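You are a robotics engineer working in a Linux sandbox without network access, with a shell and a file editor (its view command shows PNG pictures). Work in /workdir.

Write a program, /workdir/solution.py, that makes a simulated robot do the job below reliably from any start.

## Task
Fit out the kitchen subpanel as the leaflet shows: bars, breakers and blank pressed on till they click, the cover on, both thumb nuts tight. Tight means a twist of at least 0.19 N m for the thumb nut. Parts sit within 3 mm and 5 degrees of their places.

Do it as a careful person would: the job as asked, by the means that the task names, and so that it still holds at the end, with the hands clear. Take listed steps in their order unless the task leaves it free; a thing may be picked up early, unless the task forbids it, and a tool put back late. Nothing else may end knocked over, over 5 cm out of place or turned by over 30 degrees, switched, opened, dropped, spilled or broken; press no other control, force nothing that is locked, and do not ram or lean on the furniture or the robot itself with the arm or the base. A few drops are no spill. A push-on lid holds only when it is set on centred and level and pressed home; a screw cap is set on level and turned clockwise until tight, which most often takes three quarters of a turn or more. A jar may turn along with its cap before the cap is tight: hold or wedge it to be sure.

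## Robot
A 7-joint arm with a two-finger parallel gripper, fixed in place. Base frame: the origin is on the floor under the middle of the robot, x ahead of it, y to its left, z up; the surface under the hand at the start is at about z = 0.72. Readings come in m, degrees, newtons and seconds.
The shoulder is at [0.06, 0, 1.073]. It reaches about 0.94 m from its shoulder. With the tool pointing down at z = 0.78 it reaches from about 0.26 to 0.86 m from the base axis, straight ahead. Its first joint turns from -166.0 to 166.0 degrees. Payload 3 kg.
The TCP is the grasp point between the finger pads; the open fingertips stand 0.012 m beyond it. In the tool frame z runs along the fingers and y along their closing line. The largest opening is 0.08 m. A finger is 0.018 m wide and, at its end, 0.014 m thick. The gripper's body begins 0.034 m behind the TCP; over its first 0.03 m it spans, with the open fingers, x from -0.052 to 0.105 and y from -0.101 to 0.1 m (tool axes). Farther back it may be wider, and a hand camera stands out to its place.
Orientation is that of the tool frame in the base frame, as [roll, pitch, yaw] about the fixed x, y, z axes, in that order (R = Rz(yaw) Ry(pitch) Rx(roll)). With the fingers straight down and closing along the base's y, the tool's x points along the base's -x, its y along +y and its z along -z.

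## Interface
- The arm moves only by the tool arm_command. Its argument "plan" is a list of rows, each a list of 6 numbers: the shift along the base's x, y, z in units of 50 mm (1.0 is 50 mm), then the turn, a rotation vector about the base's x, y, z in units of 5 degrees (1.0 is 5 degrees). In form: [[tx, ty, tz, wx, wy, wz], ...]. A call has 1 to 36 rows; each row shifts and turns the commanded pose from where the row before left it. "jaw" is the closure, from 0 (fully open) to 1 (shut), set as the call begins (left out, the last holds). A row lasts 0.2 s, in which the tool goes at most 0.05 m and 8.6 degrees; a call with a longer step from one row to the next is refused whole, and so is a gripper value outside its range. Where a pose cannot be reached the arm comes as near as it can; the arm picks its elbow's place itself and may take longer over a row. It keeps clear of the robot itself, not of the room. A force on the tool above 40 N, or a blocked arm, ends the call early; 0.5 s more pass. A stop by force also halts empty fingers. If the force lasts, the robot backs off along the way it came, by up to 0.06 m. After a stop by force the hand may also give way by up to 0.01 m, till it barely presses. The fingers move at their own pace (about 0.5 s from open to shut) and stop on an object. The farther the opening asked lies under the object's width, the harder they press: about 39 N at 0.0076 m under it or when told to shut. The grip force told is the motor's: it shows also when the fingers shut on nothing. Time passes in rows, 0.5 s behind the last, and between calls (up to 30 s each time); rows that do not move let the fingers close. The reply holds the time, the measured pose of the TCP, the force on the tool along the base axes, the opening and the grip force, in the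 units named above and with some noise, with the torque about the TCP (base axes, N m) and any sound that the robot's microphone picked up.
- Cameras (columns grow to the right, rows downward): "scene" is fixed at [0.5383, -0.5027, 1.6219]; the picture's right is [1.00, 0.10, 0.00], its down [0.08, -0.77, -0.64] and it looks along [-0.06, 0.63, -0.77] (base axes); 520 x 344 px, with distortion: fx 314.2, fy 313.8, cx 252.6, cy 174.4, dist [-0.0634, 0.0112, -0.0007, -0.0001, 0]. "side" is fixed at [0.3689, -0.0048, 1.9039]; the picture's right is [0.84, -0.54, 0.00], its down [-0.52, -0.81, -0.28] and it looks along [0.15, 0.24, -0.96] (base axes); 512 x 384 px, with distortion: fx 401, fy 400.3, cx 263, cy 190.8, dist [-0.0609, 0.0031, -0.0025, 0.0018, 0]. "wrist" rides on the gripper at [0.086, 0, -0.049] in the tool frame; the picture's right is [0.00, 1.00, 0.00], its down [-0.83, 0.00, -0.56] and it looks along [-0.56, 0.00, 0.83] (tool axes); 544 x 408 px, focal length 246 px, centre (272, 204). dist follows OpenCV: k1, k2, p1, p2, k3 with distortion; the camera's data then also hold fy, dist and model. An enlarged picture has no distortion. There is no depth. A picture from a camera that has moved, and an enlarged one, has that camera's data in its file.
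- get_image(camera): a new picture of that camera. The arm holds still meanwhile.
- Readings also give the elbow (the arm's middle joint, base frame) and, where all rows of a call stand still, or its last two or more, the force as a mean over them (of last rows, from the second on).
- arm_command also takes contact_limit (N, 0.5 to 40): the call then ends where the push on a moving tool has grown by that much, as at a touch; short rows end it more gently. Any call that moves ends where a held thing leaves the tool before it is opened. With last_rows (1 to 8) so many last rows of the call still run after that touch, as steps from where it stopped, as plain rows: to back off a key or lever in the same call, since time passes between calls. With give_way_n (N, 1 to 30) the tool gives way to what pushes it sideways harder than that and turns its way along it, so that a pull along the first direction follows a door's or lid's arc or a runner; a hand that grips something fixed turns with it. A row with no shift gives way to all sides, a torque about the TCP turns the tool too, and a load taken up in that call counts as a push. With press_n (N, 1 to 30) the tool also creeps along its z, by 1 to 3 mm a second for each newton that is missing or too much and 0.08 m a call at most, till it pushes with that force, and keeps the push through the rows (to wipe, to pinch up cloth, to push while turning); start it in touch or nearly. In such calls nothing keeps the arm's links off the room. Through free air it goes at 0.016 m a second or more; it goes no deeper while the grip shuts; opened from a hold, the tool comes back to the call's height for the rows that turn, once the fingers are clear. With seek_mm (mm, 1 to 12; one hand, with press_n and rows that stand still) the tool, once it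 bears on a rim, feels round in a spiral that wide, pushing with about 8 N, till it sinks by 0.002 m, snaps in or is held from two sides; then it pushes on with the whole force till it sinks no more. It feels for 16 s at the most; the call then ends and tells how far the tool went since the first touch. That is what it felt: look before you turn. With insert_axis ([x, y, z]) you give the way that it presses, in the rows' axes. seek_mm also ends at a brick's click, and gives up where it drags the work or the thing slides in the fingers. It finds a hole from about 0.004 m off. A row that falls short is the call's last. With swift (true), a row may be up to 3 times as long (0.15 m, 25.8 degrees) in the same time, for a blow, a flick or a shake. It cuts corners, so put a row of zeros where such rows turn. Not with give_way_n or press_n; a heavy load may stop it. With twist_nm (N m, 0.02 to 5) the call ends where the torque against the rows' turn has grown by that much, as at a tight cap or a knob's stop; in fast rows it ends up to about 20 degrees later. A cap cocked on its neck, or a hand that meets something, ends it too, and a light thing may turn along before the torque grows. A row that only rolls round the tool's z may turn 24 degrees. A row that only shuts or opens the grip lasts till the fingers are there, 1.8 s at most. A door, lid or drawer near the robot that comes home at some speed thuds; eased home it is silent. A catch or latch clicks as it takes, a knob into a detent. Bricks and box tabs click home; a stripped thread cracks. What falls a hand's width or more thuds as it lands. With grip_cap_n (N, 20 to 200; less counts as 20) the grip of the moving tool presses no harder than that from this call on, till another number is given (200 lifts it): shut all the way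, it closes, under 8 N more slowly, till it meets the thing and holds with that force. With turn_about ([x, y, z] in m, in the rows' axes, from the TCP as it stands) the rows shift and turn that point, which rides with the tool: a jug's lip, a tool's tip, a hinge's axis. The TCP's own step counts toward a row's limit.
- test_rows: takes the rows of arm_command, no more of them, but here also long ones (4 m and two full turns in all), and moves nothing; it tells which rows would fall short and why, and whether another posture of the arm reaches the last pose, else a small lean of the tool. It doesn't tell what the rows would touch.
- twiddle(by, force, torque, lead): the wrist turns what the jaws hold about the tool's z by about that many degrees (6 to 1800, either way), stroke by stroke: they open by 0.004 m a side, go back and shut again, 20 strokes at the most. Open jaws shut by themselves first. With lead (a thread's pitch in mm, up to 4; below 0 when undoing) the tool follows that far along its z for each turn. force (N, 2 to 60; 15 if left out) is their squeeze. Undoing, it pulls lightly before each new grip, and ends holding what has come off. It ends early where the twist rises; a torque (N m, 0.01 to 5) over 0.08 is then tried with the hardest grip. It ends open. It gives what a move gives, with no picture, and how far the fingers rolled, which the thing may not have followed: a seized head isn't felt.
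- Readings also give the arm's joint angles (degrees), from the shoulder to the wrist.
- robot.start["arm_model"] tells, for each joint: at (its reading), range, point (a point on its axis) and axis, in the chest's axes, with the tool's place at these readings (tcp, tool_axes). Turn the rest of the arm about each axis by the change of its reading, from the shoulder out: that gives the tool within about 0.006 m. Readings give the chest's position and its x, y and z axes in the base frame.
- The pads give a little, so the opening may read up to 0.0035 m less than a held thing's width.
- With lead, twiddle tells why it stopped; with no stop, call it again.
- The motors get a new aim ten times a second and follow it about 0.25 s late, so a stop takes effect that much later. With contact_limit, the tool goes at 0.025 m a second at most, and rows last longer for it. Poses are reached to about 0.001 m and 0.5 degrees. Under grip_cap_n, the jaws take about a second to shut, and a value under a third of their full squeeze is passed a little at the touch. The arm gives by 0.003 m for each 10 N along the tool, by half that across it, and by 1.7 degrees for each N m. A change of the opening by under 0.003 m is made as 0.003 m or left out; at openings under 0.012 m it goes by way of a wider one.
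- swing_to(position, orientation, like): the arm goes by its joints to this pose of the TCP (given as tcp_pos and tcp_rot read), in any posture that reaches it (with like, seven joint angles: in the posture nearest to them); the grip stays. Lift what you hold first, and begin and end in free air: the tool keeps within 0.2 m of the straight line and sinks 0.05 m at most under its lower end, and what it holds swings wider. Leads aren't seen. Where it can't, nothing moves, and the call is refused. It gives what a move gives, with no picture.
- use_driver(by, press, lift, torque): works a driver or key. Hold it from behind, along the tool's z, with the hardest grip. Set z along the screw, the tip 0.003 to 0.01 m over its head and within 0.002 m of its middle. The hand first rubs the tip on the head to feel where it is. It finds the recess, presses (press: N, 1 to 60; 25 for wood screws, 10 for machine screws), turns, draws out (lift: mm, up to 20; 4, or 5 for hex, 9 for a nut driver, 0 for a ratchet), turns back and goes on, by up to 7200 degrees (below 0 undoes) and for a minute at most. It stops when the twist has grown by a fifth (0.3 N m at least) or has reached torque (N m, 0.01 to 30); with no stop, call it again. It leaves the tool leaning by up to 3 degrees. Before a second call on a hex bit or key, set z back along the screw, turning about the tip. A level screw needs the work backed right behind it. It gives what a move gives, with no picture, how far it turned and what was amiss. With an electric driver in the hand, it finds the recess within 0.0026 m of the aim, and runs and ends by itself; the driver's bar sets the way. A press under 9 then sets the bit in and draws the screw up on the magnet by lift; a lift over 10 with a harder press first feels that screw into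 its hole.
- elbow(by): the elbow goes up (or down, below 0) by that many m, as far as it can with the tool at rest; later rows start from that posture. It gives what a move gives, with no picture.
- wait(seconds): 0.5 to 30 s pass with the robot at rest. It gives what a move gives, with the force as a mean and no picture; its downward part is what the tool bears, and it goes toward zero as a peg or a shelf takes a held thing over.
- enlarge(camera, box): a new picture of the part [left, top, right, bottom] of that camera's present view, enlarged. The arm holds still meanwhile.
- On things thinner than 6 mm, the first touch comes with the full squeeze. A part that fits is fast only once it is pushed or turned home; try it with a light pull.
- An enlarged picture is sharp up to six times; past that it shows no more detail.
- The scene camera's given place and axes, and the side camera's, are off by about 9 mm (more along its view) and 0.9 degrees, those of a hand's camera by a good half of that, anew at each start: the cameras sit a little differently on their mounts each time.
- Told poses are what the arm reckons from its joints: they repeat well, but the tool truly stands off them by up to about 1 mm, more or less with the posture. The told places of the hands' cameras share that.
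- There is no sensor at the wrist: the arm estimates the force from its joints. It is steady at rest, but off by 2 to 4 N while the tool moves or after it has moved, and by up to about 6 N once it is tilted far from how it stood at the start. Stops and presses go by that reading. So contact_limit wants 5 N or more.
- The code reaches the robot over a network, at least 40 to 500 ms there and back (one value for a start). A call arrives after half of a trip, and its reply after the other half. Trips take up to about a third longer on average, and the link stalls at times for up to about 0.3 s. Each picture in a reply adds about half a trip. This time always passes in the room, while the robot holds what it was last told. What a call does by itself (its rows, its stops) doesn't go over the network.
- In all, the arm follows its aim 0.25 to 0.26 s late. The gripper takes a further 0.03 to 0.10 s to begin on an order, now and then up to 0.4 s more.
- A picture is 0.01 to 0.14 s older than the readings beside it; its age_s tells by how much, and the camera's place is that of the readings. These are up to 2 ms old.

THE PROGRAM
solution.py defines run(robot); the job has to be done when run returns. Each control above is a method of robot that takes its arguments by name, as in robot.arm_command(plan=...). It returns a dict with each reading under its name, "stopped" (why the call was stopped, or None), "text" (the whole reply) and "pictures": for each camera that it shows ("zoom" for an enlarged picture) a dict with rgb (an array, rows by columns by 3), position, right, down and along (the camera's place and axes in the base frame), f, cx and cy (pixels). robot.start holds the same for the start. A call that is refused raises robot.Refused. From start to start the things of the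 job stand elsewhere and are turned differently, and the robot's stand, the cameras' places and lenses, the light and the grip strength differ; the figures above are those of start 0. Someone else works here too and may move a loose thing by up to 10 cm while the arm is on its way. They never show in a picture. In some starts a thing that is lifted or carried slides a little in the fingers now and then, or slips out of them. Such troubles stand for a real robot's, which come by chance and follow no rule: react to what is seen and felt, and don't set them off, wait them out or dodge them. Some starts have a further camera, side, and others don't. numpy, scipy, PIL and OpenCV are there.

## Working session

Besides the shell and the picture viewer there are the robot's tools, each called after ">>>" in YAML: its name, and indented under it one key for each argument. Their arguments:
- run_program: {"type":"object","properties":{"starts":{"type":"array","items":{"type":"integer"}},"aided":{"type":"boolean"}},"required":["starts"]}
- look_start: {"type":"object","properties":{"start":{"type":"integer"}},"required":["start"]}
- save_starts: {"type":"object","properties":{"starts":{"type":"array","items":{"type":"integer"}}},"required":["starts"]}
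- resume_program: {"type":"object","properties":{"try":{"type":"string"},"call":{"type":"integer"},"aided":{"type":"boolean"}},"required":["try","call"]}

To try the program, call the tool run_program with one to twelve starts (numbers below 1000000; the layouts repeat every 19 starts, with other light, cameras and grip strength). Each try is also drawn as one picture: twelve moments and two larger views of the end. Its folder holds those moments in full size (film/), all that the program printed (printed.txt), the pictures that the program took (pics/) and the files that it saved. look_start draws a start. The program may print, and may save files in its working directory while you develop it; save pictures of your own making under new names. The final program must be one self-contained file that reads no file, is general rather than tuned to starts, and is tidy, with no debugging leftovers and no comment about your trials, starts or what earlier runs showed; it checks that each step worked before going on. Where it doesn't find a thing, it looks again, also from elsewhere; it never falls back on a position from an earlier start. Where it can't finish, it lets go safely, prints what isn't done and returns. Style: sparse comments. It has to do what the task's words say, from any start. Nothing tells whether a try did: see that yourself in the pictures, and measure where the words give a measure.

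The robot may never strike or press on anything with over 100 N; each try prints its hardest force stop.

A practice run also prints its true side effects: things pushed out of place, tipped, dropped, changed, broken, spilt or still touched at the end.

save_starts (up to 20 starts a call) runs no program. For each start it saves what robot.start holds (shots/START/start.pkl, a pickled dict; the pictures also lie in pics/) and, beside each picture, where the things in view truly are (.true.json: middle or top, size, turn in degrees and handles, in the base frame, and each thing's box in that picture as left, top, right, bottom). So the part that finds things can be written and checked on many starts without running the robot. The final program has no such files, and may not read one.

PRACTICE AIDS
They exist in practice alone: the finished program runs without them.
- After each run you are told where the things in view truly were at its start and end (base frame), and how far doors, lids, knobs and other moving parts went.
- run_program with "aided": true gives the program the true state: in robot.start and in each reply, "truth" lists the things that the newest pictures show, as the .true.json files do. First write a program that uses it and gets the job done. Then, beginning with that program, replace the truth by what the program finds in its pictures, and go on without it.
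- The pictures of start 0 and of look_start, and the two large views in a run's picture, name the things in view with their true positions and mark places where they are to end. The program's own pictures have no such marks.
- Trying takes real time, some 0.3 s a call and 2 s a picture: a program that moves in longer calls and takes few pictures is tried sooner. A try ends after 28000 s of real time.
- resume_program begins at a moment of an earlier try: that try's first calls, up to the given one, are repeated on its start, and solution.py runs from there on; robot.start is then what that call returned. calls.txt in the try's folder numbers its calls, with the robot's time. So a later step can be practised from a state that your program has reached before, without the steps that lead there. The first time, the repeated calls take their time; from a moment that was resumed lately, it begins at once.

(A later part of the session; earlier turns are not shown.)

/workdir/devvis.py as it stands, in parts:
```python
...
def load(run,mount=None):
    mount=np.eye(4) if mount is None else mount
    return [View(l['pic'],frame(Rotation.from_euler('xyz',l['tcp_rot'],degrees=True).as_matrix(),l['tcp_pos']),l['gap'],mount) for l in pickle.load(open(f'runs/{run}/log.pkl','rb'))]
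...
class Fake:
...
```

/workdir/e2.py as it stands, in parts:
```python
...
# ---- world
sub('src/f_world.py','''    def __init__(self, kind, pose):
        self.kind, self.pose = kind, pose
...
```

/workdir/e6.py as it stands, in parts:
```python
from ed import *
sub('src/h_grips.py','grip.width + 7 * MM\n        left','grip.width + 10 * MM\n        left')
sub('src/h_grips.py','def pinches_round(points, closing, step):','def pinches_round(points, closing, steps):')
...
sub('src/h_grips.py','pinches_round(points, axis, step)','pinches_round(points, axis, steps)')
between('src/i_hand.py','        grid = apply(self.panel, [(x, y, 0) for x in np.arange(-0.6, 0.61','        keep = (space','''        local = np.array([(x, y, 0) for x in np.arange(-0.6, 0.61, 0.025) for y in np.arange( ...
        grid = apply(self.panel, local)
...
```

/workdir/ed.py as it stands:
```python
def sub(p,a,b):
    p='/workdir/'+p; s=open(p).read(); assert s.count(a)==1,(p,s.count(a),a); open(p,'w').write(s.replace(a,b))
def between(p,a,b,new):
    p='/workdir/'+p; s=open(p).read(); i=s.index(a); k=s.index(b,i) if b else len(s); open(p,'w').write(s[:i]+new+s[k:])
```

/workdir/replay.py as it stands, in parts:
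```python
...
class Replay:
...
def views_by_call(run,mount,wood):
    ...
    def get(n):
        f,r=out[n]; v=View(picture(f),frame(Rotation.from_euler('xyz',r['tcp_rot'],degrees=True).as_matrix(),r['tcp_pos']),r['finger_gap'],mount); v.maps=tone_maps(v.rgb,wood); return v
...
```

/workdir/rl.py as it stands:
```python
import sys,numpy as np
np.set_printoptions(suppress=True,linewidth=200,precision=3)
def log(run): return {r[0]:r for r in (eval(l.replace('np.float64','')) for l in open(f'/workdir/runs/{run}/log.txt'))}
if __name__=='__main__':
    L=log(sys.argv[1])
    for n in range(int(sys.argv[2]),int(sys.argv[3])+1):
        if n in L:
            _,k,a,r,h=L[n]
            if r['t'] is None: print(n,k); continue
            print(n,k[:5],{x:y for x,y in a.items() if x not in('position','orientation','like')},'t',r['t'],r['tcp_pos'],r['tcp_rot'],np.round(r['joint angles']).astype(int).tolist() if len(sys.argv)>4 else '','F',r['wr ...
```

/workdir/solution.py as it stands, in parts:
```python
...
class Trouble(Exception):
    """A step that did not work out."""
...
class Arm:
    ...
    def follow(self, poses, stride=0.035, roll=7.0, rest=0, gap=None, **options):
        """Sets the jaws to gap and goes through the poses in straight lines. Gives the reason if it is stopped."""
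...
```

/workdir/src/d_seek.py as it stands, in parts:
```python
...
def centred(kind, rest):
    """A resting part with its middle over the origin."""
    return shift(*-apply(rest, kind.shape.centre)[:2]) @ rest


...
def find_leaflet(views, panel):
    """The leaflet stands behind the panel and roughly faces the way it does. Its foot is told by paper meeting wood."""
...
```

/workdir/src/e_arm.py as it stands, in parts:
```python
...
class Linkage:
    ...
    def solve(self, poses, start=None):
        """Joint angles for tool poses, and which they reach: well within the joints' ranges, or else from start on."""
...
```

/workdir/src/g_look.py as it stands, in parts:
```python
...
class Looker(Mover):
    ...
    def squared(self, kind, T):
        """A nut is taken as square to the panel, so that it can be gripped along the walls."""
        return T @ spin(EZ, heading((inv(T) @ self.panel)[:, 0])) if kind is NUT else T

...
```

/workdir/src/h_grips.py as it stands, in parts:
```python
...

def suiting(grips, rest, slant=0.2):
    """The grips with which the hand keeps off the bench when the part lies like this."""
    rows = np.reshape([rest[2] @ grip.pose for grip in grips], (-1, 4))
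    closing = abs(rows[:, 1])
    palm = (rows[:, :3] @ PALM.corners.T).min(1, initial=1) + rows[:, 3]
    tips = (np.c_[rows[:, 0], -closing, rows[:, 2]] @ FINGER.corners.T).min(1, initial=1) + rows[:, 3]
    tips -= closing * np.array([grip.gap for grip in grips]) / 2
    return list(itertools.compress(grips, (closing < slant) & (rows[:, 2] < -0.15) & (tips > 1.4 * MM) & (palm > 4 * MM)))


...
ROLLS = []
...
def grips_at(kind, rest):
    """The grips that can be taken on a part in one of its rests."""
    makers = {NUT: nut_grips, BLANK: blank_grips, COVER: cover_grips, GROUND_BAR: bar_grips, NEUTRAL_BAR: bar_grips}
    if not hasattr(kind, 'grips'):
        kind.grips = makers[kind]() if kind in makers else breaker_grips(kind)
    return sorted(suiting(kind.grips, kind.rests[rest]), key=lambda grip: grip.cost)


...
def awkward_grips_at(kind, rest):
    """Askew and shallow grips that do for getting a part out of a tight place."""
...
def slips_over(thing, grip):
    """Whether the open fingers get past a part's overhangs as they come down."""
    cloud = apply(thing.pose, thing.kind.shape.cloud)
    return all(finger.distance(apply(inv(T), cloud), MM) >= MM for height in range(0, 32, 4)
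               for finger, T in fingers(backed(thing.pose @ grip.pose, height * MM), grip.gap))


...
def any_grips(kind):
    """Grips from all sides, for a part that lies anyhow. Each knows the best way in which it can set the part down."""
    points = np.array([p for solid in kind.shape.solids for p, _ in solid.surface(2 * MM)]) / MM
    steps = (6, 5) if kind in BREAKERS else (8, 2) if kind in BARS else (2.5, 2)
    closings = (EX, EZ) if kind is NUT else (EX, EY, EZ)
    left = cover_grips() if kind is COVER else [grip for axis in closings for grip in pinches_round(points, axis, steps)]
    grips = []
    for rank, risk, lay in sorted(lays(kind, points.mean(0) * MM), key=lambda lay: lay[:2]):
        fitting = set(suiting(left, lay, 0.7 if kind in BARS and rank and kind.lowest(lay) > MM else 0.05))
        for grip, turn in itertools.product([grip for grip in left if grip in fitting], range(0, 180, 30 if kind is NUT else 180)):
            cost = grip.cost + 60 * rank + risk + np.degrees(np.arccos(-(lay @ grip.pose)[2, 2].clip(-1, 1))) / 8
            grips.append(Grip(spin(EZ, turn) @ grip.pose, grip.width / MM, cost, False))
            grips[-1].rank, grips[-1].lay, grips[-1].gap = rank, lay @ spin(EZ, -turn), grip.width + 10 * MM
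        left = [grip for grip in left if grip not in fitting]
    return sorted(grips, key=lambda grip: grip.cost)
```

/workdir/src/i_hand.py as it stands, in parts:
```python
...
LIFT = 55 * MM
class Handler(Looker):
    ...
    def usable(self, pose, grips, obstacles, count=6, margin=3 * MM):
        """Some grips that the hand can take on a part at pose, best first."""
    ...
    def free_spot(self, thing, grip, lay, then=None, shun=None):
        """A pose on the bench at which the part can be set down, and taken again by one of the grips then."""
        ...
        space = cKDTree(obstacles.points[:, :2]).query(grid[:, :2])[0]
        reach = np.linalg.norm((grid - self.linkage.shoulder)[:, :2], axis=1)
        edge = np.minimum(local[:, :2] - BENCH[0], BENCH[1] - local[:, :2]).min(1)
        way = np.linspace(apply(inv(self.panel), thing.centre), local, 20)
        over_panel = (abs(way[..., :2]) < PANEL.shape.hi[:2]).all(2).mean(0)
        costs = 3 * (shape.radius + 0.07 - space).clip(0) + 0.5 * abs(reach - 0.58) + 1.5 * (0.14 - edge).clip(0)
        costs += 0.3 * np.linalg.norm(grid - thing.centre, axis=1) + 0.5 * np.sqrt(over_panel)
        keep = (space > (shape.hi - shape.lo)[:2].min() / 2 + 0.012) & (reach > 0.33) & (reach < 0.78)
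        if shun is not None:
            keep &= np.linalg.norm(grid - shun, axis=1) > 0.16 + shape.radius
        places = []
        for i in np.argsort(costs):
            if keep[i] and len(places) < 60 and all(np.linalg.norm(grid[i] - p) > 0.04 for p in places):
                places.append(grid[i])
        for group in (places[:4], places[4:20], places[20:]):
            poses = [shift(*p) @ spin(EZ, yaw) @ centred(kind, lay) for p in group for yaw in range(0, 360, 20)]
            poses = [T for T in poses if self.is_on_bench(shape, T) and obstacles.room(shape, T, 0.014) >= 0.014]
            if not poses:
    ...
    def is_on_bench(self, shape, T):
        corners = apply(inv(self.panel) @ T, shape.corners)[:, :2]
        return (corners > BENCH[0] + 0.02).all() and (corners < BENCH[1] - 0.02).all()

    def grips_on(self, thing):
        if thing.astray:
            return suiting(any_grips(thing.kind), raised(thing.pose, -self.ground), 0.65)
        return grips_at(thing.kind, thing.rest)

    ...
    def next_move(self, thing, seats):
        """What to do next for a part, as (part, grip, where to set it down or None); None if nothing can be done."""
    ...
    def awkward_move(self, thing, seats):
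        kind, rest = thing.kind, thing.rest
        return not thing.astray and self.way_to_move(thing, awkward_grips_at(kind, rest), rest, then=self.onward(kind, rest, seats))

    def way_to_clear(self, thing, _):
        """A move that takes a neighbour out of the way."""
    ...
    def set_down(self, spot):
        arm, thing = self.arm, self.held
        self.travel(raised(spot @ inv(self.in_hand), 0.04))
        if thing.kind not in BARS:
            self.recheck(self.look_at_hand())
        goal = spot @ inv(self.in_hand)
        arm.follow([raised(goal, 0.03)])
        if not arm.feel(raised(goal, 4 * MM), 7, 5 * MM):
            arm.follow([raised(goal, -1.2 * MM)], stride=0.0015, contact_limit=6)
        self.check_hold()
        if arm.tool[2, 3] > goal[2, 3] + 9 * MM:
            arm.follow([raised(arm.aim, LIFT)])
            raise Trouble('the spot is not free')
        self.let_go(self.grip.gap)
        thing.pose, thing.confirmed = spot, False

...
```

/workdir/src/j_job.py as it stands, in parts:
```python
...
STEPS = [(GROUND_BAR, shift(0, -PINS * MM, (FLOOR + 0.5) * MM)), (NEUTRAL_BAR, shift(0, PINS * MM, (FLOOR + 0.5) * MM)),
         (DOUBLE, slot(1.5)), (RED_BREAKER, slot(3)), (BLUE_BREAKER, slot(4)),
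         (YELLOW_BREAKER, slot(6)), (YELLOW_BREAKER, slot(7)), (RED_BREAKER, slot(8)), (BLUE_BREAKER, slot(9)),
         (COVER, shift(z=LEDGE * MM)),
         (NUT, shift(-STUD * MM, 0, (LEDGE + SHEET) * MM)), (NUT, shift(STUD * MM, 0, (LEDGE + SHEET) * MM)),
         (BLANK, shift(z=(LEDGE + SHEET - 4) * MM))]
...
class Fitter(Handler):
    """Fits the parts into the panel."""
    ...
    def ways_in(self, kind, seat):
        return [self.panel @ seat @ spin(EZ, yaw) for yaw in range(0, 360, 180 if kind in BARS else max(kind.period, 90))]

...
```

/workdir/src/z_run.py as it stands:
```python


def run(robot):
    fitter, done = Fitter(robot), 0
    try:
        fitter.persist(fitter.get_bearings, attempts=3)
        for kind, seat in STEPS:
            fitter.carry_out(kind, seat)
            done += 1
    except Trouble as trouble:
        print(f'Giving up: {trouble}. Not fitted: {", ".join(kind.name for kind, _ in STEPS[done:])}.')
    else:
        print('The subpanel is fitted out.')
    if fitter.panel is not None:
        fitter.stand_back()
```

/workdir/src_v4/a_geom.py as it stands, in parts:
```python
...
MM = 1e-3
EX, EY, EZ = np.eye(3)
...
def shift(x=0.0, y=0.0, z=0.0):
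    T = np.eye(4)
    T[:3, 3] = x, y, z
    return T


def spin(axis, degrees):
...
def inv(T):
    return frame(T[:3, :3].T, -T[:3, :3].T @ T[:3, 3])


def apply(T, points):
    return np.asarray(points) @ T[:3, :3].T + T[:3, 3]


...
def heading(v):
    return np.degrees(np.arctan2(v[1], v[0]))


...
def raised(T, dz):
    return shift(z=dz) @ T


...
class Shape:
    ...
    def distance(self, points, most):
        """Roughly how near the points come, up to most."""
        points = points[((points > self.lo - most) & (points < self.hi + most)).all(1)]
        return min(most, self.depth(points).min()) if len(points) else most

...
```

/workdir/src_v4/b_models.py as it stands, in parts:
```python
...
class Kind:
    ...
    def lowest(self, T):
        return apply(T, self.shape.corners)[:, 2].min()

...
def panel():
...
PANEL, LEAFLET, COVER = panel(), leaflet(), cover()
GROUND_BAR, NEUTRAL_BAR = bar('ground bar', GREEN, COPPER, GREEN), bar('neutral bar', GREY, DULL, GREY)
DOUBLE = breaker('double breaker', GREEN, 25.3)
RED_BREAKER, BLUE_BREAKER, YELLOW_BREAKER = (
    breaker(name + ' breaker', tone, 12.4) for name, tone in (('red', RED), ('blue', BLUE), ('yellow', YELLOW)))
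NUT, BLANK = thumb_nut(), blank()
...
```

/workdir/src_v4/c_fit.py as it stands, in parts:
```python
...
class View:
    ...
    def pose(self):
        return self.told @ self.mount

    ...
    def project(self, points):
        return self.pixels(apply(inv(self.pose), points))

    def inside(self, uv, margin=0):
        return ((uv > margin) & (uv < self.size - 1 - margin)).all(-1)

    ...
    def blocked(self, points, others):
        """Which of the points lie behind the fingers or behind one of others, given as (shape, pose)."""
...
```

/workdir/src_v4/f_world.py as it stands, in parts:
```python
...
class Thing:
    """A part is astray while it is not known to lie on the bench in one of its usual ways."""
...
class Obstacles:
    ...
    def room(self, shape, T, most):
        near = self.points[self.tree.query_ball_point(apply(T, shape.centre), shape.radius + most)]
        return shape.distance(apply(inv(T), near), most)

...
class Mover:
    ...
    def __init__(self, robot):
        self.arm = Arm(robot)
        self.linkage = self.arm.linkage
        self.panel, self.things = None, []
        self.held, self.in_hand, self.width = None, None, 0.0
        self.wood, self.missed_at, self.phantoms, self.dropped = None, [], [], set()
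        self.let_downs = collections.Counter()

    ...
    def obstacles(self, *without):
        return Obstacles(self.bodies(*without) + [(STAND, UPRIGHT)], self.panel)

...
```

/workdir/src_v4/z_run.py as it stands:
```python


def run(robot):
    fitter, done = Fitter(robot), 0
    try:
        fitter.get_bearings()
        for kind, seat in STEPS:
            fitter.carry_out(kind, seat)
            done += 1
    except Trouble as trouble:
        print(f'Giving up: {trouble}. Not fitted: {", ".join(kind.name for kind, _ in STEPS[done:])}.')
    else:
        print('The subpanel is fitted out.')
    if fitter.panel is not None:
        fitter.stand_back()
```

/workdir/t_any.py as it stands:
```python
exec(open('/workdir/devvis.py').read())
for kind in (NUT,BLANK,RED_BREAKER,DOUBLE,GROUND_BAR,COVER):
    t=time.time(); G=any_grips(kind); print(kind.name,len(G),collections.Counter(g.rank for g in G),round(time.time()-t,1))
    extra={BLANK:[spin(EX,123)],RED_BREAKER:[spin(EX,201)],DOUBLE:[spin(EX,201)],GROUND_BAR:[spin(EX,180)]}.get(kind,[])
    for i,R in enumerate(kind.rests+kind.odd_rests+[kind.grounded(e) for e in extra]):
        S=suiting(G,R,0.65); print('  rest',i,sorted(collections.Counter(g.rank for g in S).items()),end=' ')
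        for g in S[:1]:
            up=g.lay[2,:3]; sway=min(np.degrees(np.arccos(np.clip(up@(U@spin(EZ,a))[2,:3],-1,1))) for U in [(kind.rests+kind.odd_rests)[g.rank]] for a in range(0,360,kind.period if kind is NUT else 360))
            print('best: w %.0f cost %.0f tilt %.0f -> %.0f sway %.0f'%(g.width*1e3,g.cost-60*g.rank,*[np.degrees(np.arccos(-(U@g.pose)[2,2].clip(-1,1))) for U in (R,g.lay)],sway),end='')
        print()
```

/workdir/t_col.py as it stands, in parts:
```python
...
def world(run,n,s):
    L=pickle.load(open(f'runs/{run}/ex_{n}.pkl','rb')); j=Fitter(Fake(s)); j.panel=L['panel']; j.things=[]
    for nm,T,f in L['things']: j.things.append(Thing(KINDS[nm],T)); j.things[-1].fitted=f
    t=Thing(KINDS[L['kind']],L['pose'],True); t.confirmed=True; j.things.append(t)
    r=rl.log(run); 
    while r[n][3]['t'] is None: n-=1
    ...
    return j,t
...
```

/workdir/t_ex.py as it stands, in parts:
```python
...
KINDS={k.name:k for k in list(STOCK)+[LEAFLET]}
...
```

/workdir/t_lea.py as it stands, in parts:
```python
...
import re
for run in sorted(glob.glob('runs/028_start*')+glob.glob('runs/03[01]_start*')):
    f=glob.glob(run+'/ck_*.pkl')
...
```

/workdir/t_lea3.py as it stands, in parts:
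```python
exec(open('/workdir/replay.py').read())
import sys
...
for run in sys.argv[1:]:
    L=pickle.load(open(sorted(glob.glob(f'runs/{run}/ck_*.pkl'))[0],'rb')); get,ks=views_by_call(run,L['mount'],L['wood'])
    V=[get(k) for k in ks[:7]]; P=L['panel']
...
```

View /workdir/v/a.png

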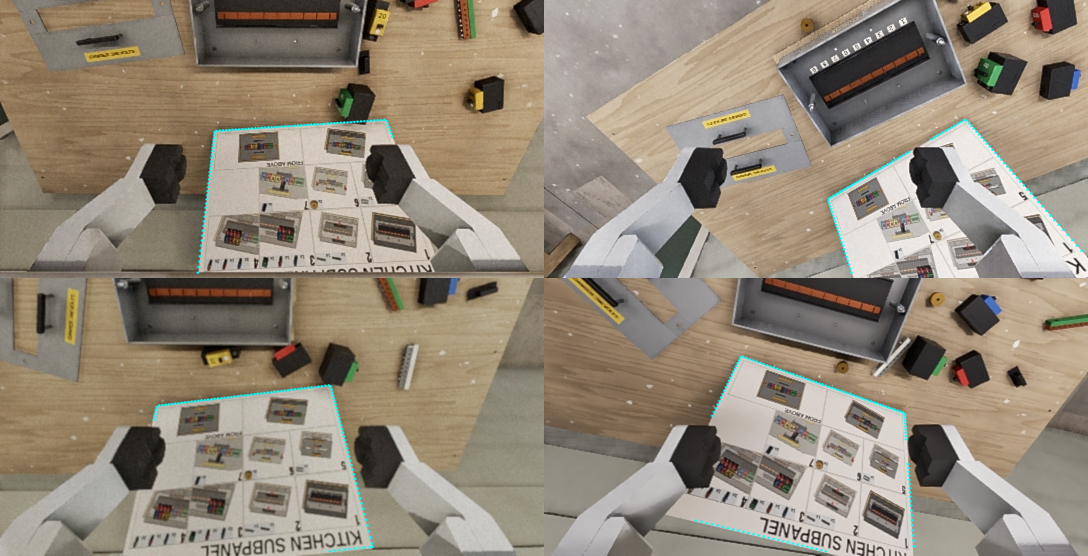

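```bash
cd /workdir && cat > t_lea4.py <<'E'
exec(open('/workdir/replay.py').read())
import sys
ims=[]
runs=sorted(glob.glob('runs/028_start*'))+['runs/030_start14','runs/030_start16']+sorted(glob.glob('runs/031_start*'))
for run in [r[5:] for r in runs]:
    L=pickle.load(open(sorted(glob.glob(f'runs/{run}/ck_*.pkl'))[0],'rb')); get,ks=views_by_call(run,L['mount'],L['wood'])
    V=[get(k) for k in ks[:7]]; P=L['panel']; T=find_leaflet(V,P)
    xs,ss=np.meshgrid(np.arange(-190,-20,.8),np.arange(235,160,-.8)); G=apply(T,np.dstack([xs,ss*.475,ss*.88])*MM)
    if sys.argv[1]=='b': xs,ss=np.meshgrid(np.arange(30,200,.8),np.arange(235,160,-.8)); G=apply(T,np.dstack([xs,ss*.475,ss*.88])*MM)
    best=None
    for k in ks[:26]:
        v=get(k); pts=G[::12,::12].reshape(-1,3); uv=v.project(pts)
        ok=(v.inside(uv)&~v.blocked(pts,[])).mean(); size=abs(np.linalg.det(np.array([v.project(G[0,-1][None])[0]-v.project(G[0,0][None])[0],v.project(G[-1,0][None])[0]-v.project(G[0,0][None])[0]])))
        s=size*(ok>.9)+ok
        if best is None or s>best[0]: best=(s,v)
    v=best[1]; uv=v.project(G.reshape(-1,3)).reshape(*G.shape[:2],2).astype(np.float32)
    im=cv2.remap(v.rgb[:,:,::-1].astype(np.uint8),uv[...,0],uv[...,1],cv2.INTER_CUBIC); cv2.putText(im,run.split('start')[1],(2,14),0,.5,(0,0,255),1); ims.append(im)
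cv2.imwrite('v/a.png',cv2.resize(np.vstack([np.hstack(ims[i:i+3]) for i in range(0,18,3)]),None,fx=1.6,fy=1.6,interpolation=cv2.INTER_CUBIC))
E
python3 t_lea4.py b
```

```text
(no output)
```

View /workdir/v/a.png

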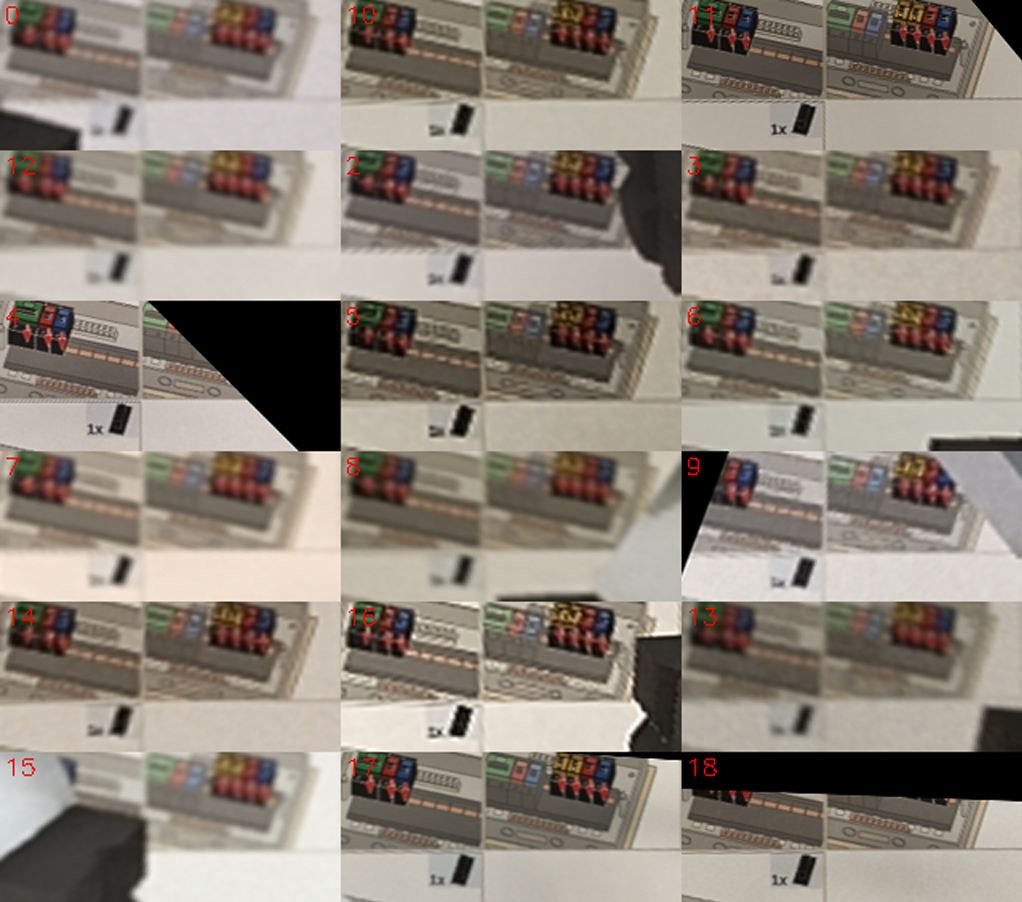

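```bash
cd /workdir && cat > t_c2.py <<'E'
exec(open('/workdir/t_col.py').read().split("if __name__=='__main__':\n    j,t")[0])
for run,n,s in (('031_start13',338,13),('031_start17',386,17)):
    j,t=world(run,n,s); G=j.grips_on(t); ob=j.obstacles(t); U=j.usable(t.pose,G,ob,24,2*MM)
    print(run,len(G),len(U),[slips_over(t,g) for g in U][:8],collections.Counter((g.rank,round(g.width*1e3)) for g in U))
    for g in U[:3]:
        T=g.lay@g.pose; print(' lay z',g.lay[2],'tool',T[2],'low',t.kind.lowest(g.lay),'spot',j.free_spot(t,g,g.lay) is not None)
j,t=world('031_start15',332,15); t.astray=False; ob=j.obstacles(t)
print('15:',t.pose[:3,3],heading((inv(j.panel)@t.pose)[:,0]),[where for where in [(x.kind.name[:5],(apply(inv(j.panel),x.centre)[:2]*1e3).round()) for x in j.things if np.linalg.norm(x.centre-t.centre)<.2]])
for nm,G in (('rolls',ROLLS),('grips',grips_at(t.kind,1)),('awk',awkward_grips_at(t.kind,1)),('any',suiting(any_grips(t.kind),raised(t.pose,-j.ground),.65))):
    print(nm,len(G),'reach',j.linkage.solve([t.pose@g.pose for g in G])[1].sum(),'usable',len(j.usable(t.pose,G,ob,50)),len(j.usable(t.pose,G,ob,50,MM)),'bare',len(j.usable(t.pose,G,j.obstacles(*j.things),50)))
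print(j.way_to_clear(t,None))
E
python3 t_c2.py
```

```text
031_start13 622 24 [True, True, True, True, True, True, True, True] Counter({(np.int64(1), 16): 24})
 lay z [ 0.     0.648 -0.762  0.044] tool [-0.     0.648 -0.762  0.046] low 0.024 spot False
 lay z [ 0.     0.648 -0.762  0.044] tool [-0.     0.648 -0.762  0.046] low 0.024 spot False
 lay z [ 0.     0.648 -0.762  0.044] tool [-0.     0.648 -0.762  0.046] low 0.024 spot False
031_start17 622 24 [True, True, True, True, True, True, True, True] Counter({(np.int64(1), 16): 24})
 lay z [ 0.     0.648 -0.762  0.044] tool [ 0.    -0.648 -0.762  0.046] low 0.024 spot False
 lay z [ 0.     0.648 -0.762  0.044] tool [ 0.    -0.648 -0.762  0.046] low 0.024 spot False
 lay z [ 0.     0.648 -0.762  0.044] tool [ 0.    -0.648 -0.762  0.047] low 0.024 spot False
15: [0.387 0.315 0.73 ] 125.4539388242504 [('blue ', array([-213.,  -33.])), ('blue ', array([-305., -197.])), ('yello', array([-325.,  -46.])), ('thumb', array([-139., -145.])), ('thumb', array([ -29., -135.])), ('groun', array([-207., -126.]))]
rolls 10 reach 10 usable 0 0 bare 0
grips 40 reach 31 usable 0 0 bare 0
awk 1410 reach 1281 usable 0 0 bare 0
any 176 reach 149 usable 0 0 bare 0
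None
```

```bash
cd /workdir && python3 - <<'E'
from ed import *
sub('src/h_grips.py','def suiting(grips, rest, slant=0.2):','def suiting(grips, rest, slant=0.2, headroom=4 * MM):')
sub('src/h_grips.py','(palm > 4 * MM)','(palm > headroom)')
sub('src/h_grips.py','kind.lowest(lay) > MM else 0.05))','kind.lowest(lay) > MM else 0.05, 8.5 * MM))')
E
python3 t_c2.py | head -8; python3 t_any.py 2>&1 | cut -c1-170 | sed 's/np.int64//g' | grep -v "rest 0" | head -9; cat > t_near.py <<'E'
exec(open('/workdir/t_ex.py').read().split("if __name__")[0])
rng=np.random.default_rng(0)
def world(s):
    L=pickle.load(open(f'runs/028_start{s}/ck_0.pkl','rb')); j=Fitter(Fake(s)); j.panel=L['panel']
    j.things=[Thing(KINDS[n],T) for n,T,f in L['things'] if n in('leaflet','cover')]; return j
def near(j,kind,R,most=.05):
    ob=j.obstacles()
    while True:
        xy=rng.uniform(-1,1,2)*[.28,.23]; T=j.panel@shift(*xy,0)@spin(EZ,rng.uniform(0,360))@centred(kind,R)
        if (abs(xy)<[.167,.122]).all() or not j.is_on_bench(kind.bulk,T): continue
        d=PANEL.bulk.distance(apply(inv(j.panel)@T,kind.shape.cloud),.1)
        if .0005<d<most and ob.room(kind.bulk,T,.01)>.0005: return T,xy,d
if __name__=='__main__':
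  for kind,rest in ((GROUND_BAR,1),(GROUND_BAR,0),(RED_BREAKER,1),(RED_BREAKER,0),(DOUBLE,1),(NUT,0),(BLANK,0)):
    res=[]; t0=time.time(); seat=[s for k,s in STEPS if k is kind][0]
    for i in range(24):
        j=world([2,4,5,6,0,3][i%6]); T,xy,d=near(j,kind,kind.rests[rest]); t=Thing(kind,j.squared(kind,T)); j.things.append(t); seats=j.ways_in(kind,seat)
        ok=j.next_move(t,seats) or j.awkward_move(t,seats) or (hasattr(j,'way_to_push') and j.way_to_push(t,seats))
        if not ok: res.append(f'{(xy*1e3).round().astype(int)}d{d*1e3:.0f}')
    print(kind.name,rest,'fail',len(res),' '.join(res),round(time.time()-t0))
E
python3 t_near.py
```

```text
031_start13 352 24 [True, True, True, True, True, True, True, True] Counter({(np.int64(1), 16): 24})
 lay z [ 0.     0.648 -0.762  0.052] tool [-0.     0.648 -0.762  0.049] low 0.032 spot True
 lay z [ 0.     0.648 -0.762  0.052] tool [-0.     0.648 -0.762  0.051] low 0.032 spot True
 lay z [ 0.     0.648 -0.762  0.052] tool [-0.     0.648 -0.762  0.049] low 0.032 spot True
031_start17 352 24 [True, True, True, True, True, True, True, True] Counter({(np.int64(1), 16): 24})
 lay z [ 0.     0.648 -0.762  0.052] tool [ 0.    -0.648 -0.762  0.049] low 0.032 spot True
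 lay z [ 0.     0.648 -0.762  0.052] tool [ 0.    -0.648 -0.762  0.051] low 0.032 spot True
 lay z [ 0.     0.648 -0.762  0.052] tool [ 0.    -0.648 -0.762  0.049] low 0.032 spot True
thumb nut 24672 Counter({(1): 10416, (0): 8364, (2): 5892}) 2.7
  rest 1 [((0), 143), ((1), 2204)] best: w 26 cost 25 tilt 50 -> 25 sway 15
  rest 2 [((1), 24), ((2), 888)] best: w 26 cost 31 tilt 30 -> 40 sway 20
blank 13862 Counter({(0): 5310, (1): 5230, (2): 3322}) 11.6
  rest 1 [((0), 20), ((1), 97)] best: w 33 cost 46 tilt 24 -> 50 sway 40
  rest 2 [((0), 20), ((1), 97)] best: w 33 cost 43 tilt 24 -> 50 sway 40
  rest 3 [((1), 206), ((2), 1648)] best: w 55 cost 25 tilt 40 -> 21 sway 5
  rest 4 [((0), 599), ((2), 1404)] best: w 24 cost 30 tilt 63 -> 30 sway 30
red breaker 6216 Counter({(0): 3042, (3): 1452, (1): 970, (2): 752}) 1.6
ground bar 1 fail 9 [ -8 179]d26 [-146  173]d23 [ -92 -161]d12 [-52 189]d42 [-58 189]d35 [-228   36]d34 [-43 174]d15 [114 148]d9 [ 18 144]d10 12
ground bar 0 fail 3 [-195   41]d2 [  45 -142]d4 [ 17 157]d23 11
red breaker 1 fail 0  6
red breaker 0 fail 0  1
double breaker 1 fail 0  6
thumb nut 0 fail 0  4
blank 0 fail 0  5
```

```bash
cd /workdir && python3 - <<'E'
from ed import *
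sub('src/f_world.py','''        self.wood, self.missed_at, self.phantoms, self.dropped = None, [], [], set()
''','''        self.wood, self.missed_at, self.phantoms, self.bad_spots, self.dropped = None, [], [], [], set()
''')
sub('src/i_hand.py','''        if shun is not None:
''','''        for place in self.bad_spots:
            costs += 0.3 * (np.linalg.norm(grid - place, axis=1) < 0.09)
        if shun is not None:
''')
sub('src/i_hand.py','''            arm.follow([raised(arm.aim, LIFT)])
            raise Trouble('the spot is not free')''','''            arm.follow([raised(arm.aim, LIFT)])
            self.bad_spots.append(apply(spot, thing.kind.shape.centre))
            raise Trouble('the spot is not free')''')
E
./build.sh src/z_run.py x_lib.py x_trace.py x_all.py && python3 -c "import ast;ast.parse(open('solution.py').read())"
```

```text
2285 solution.py
```

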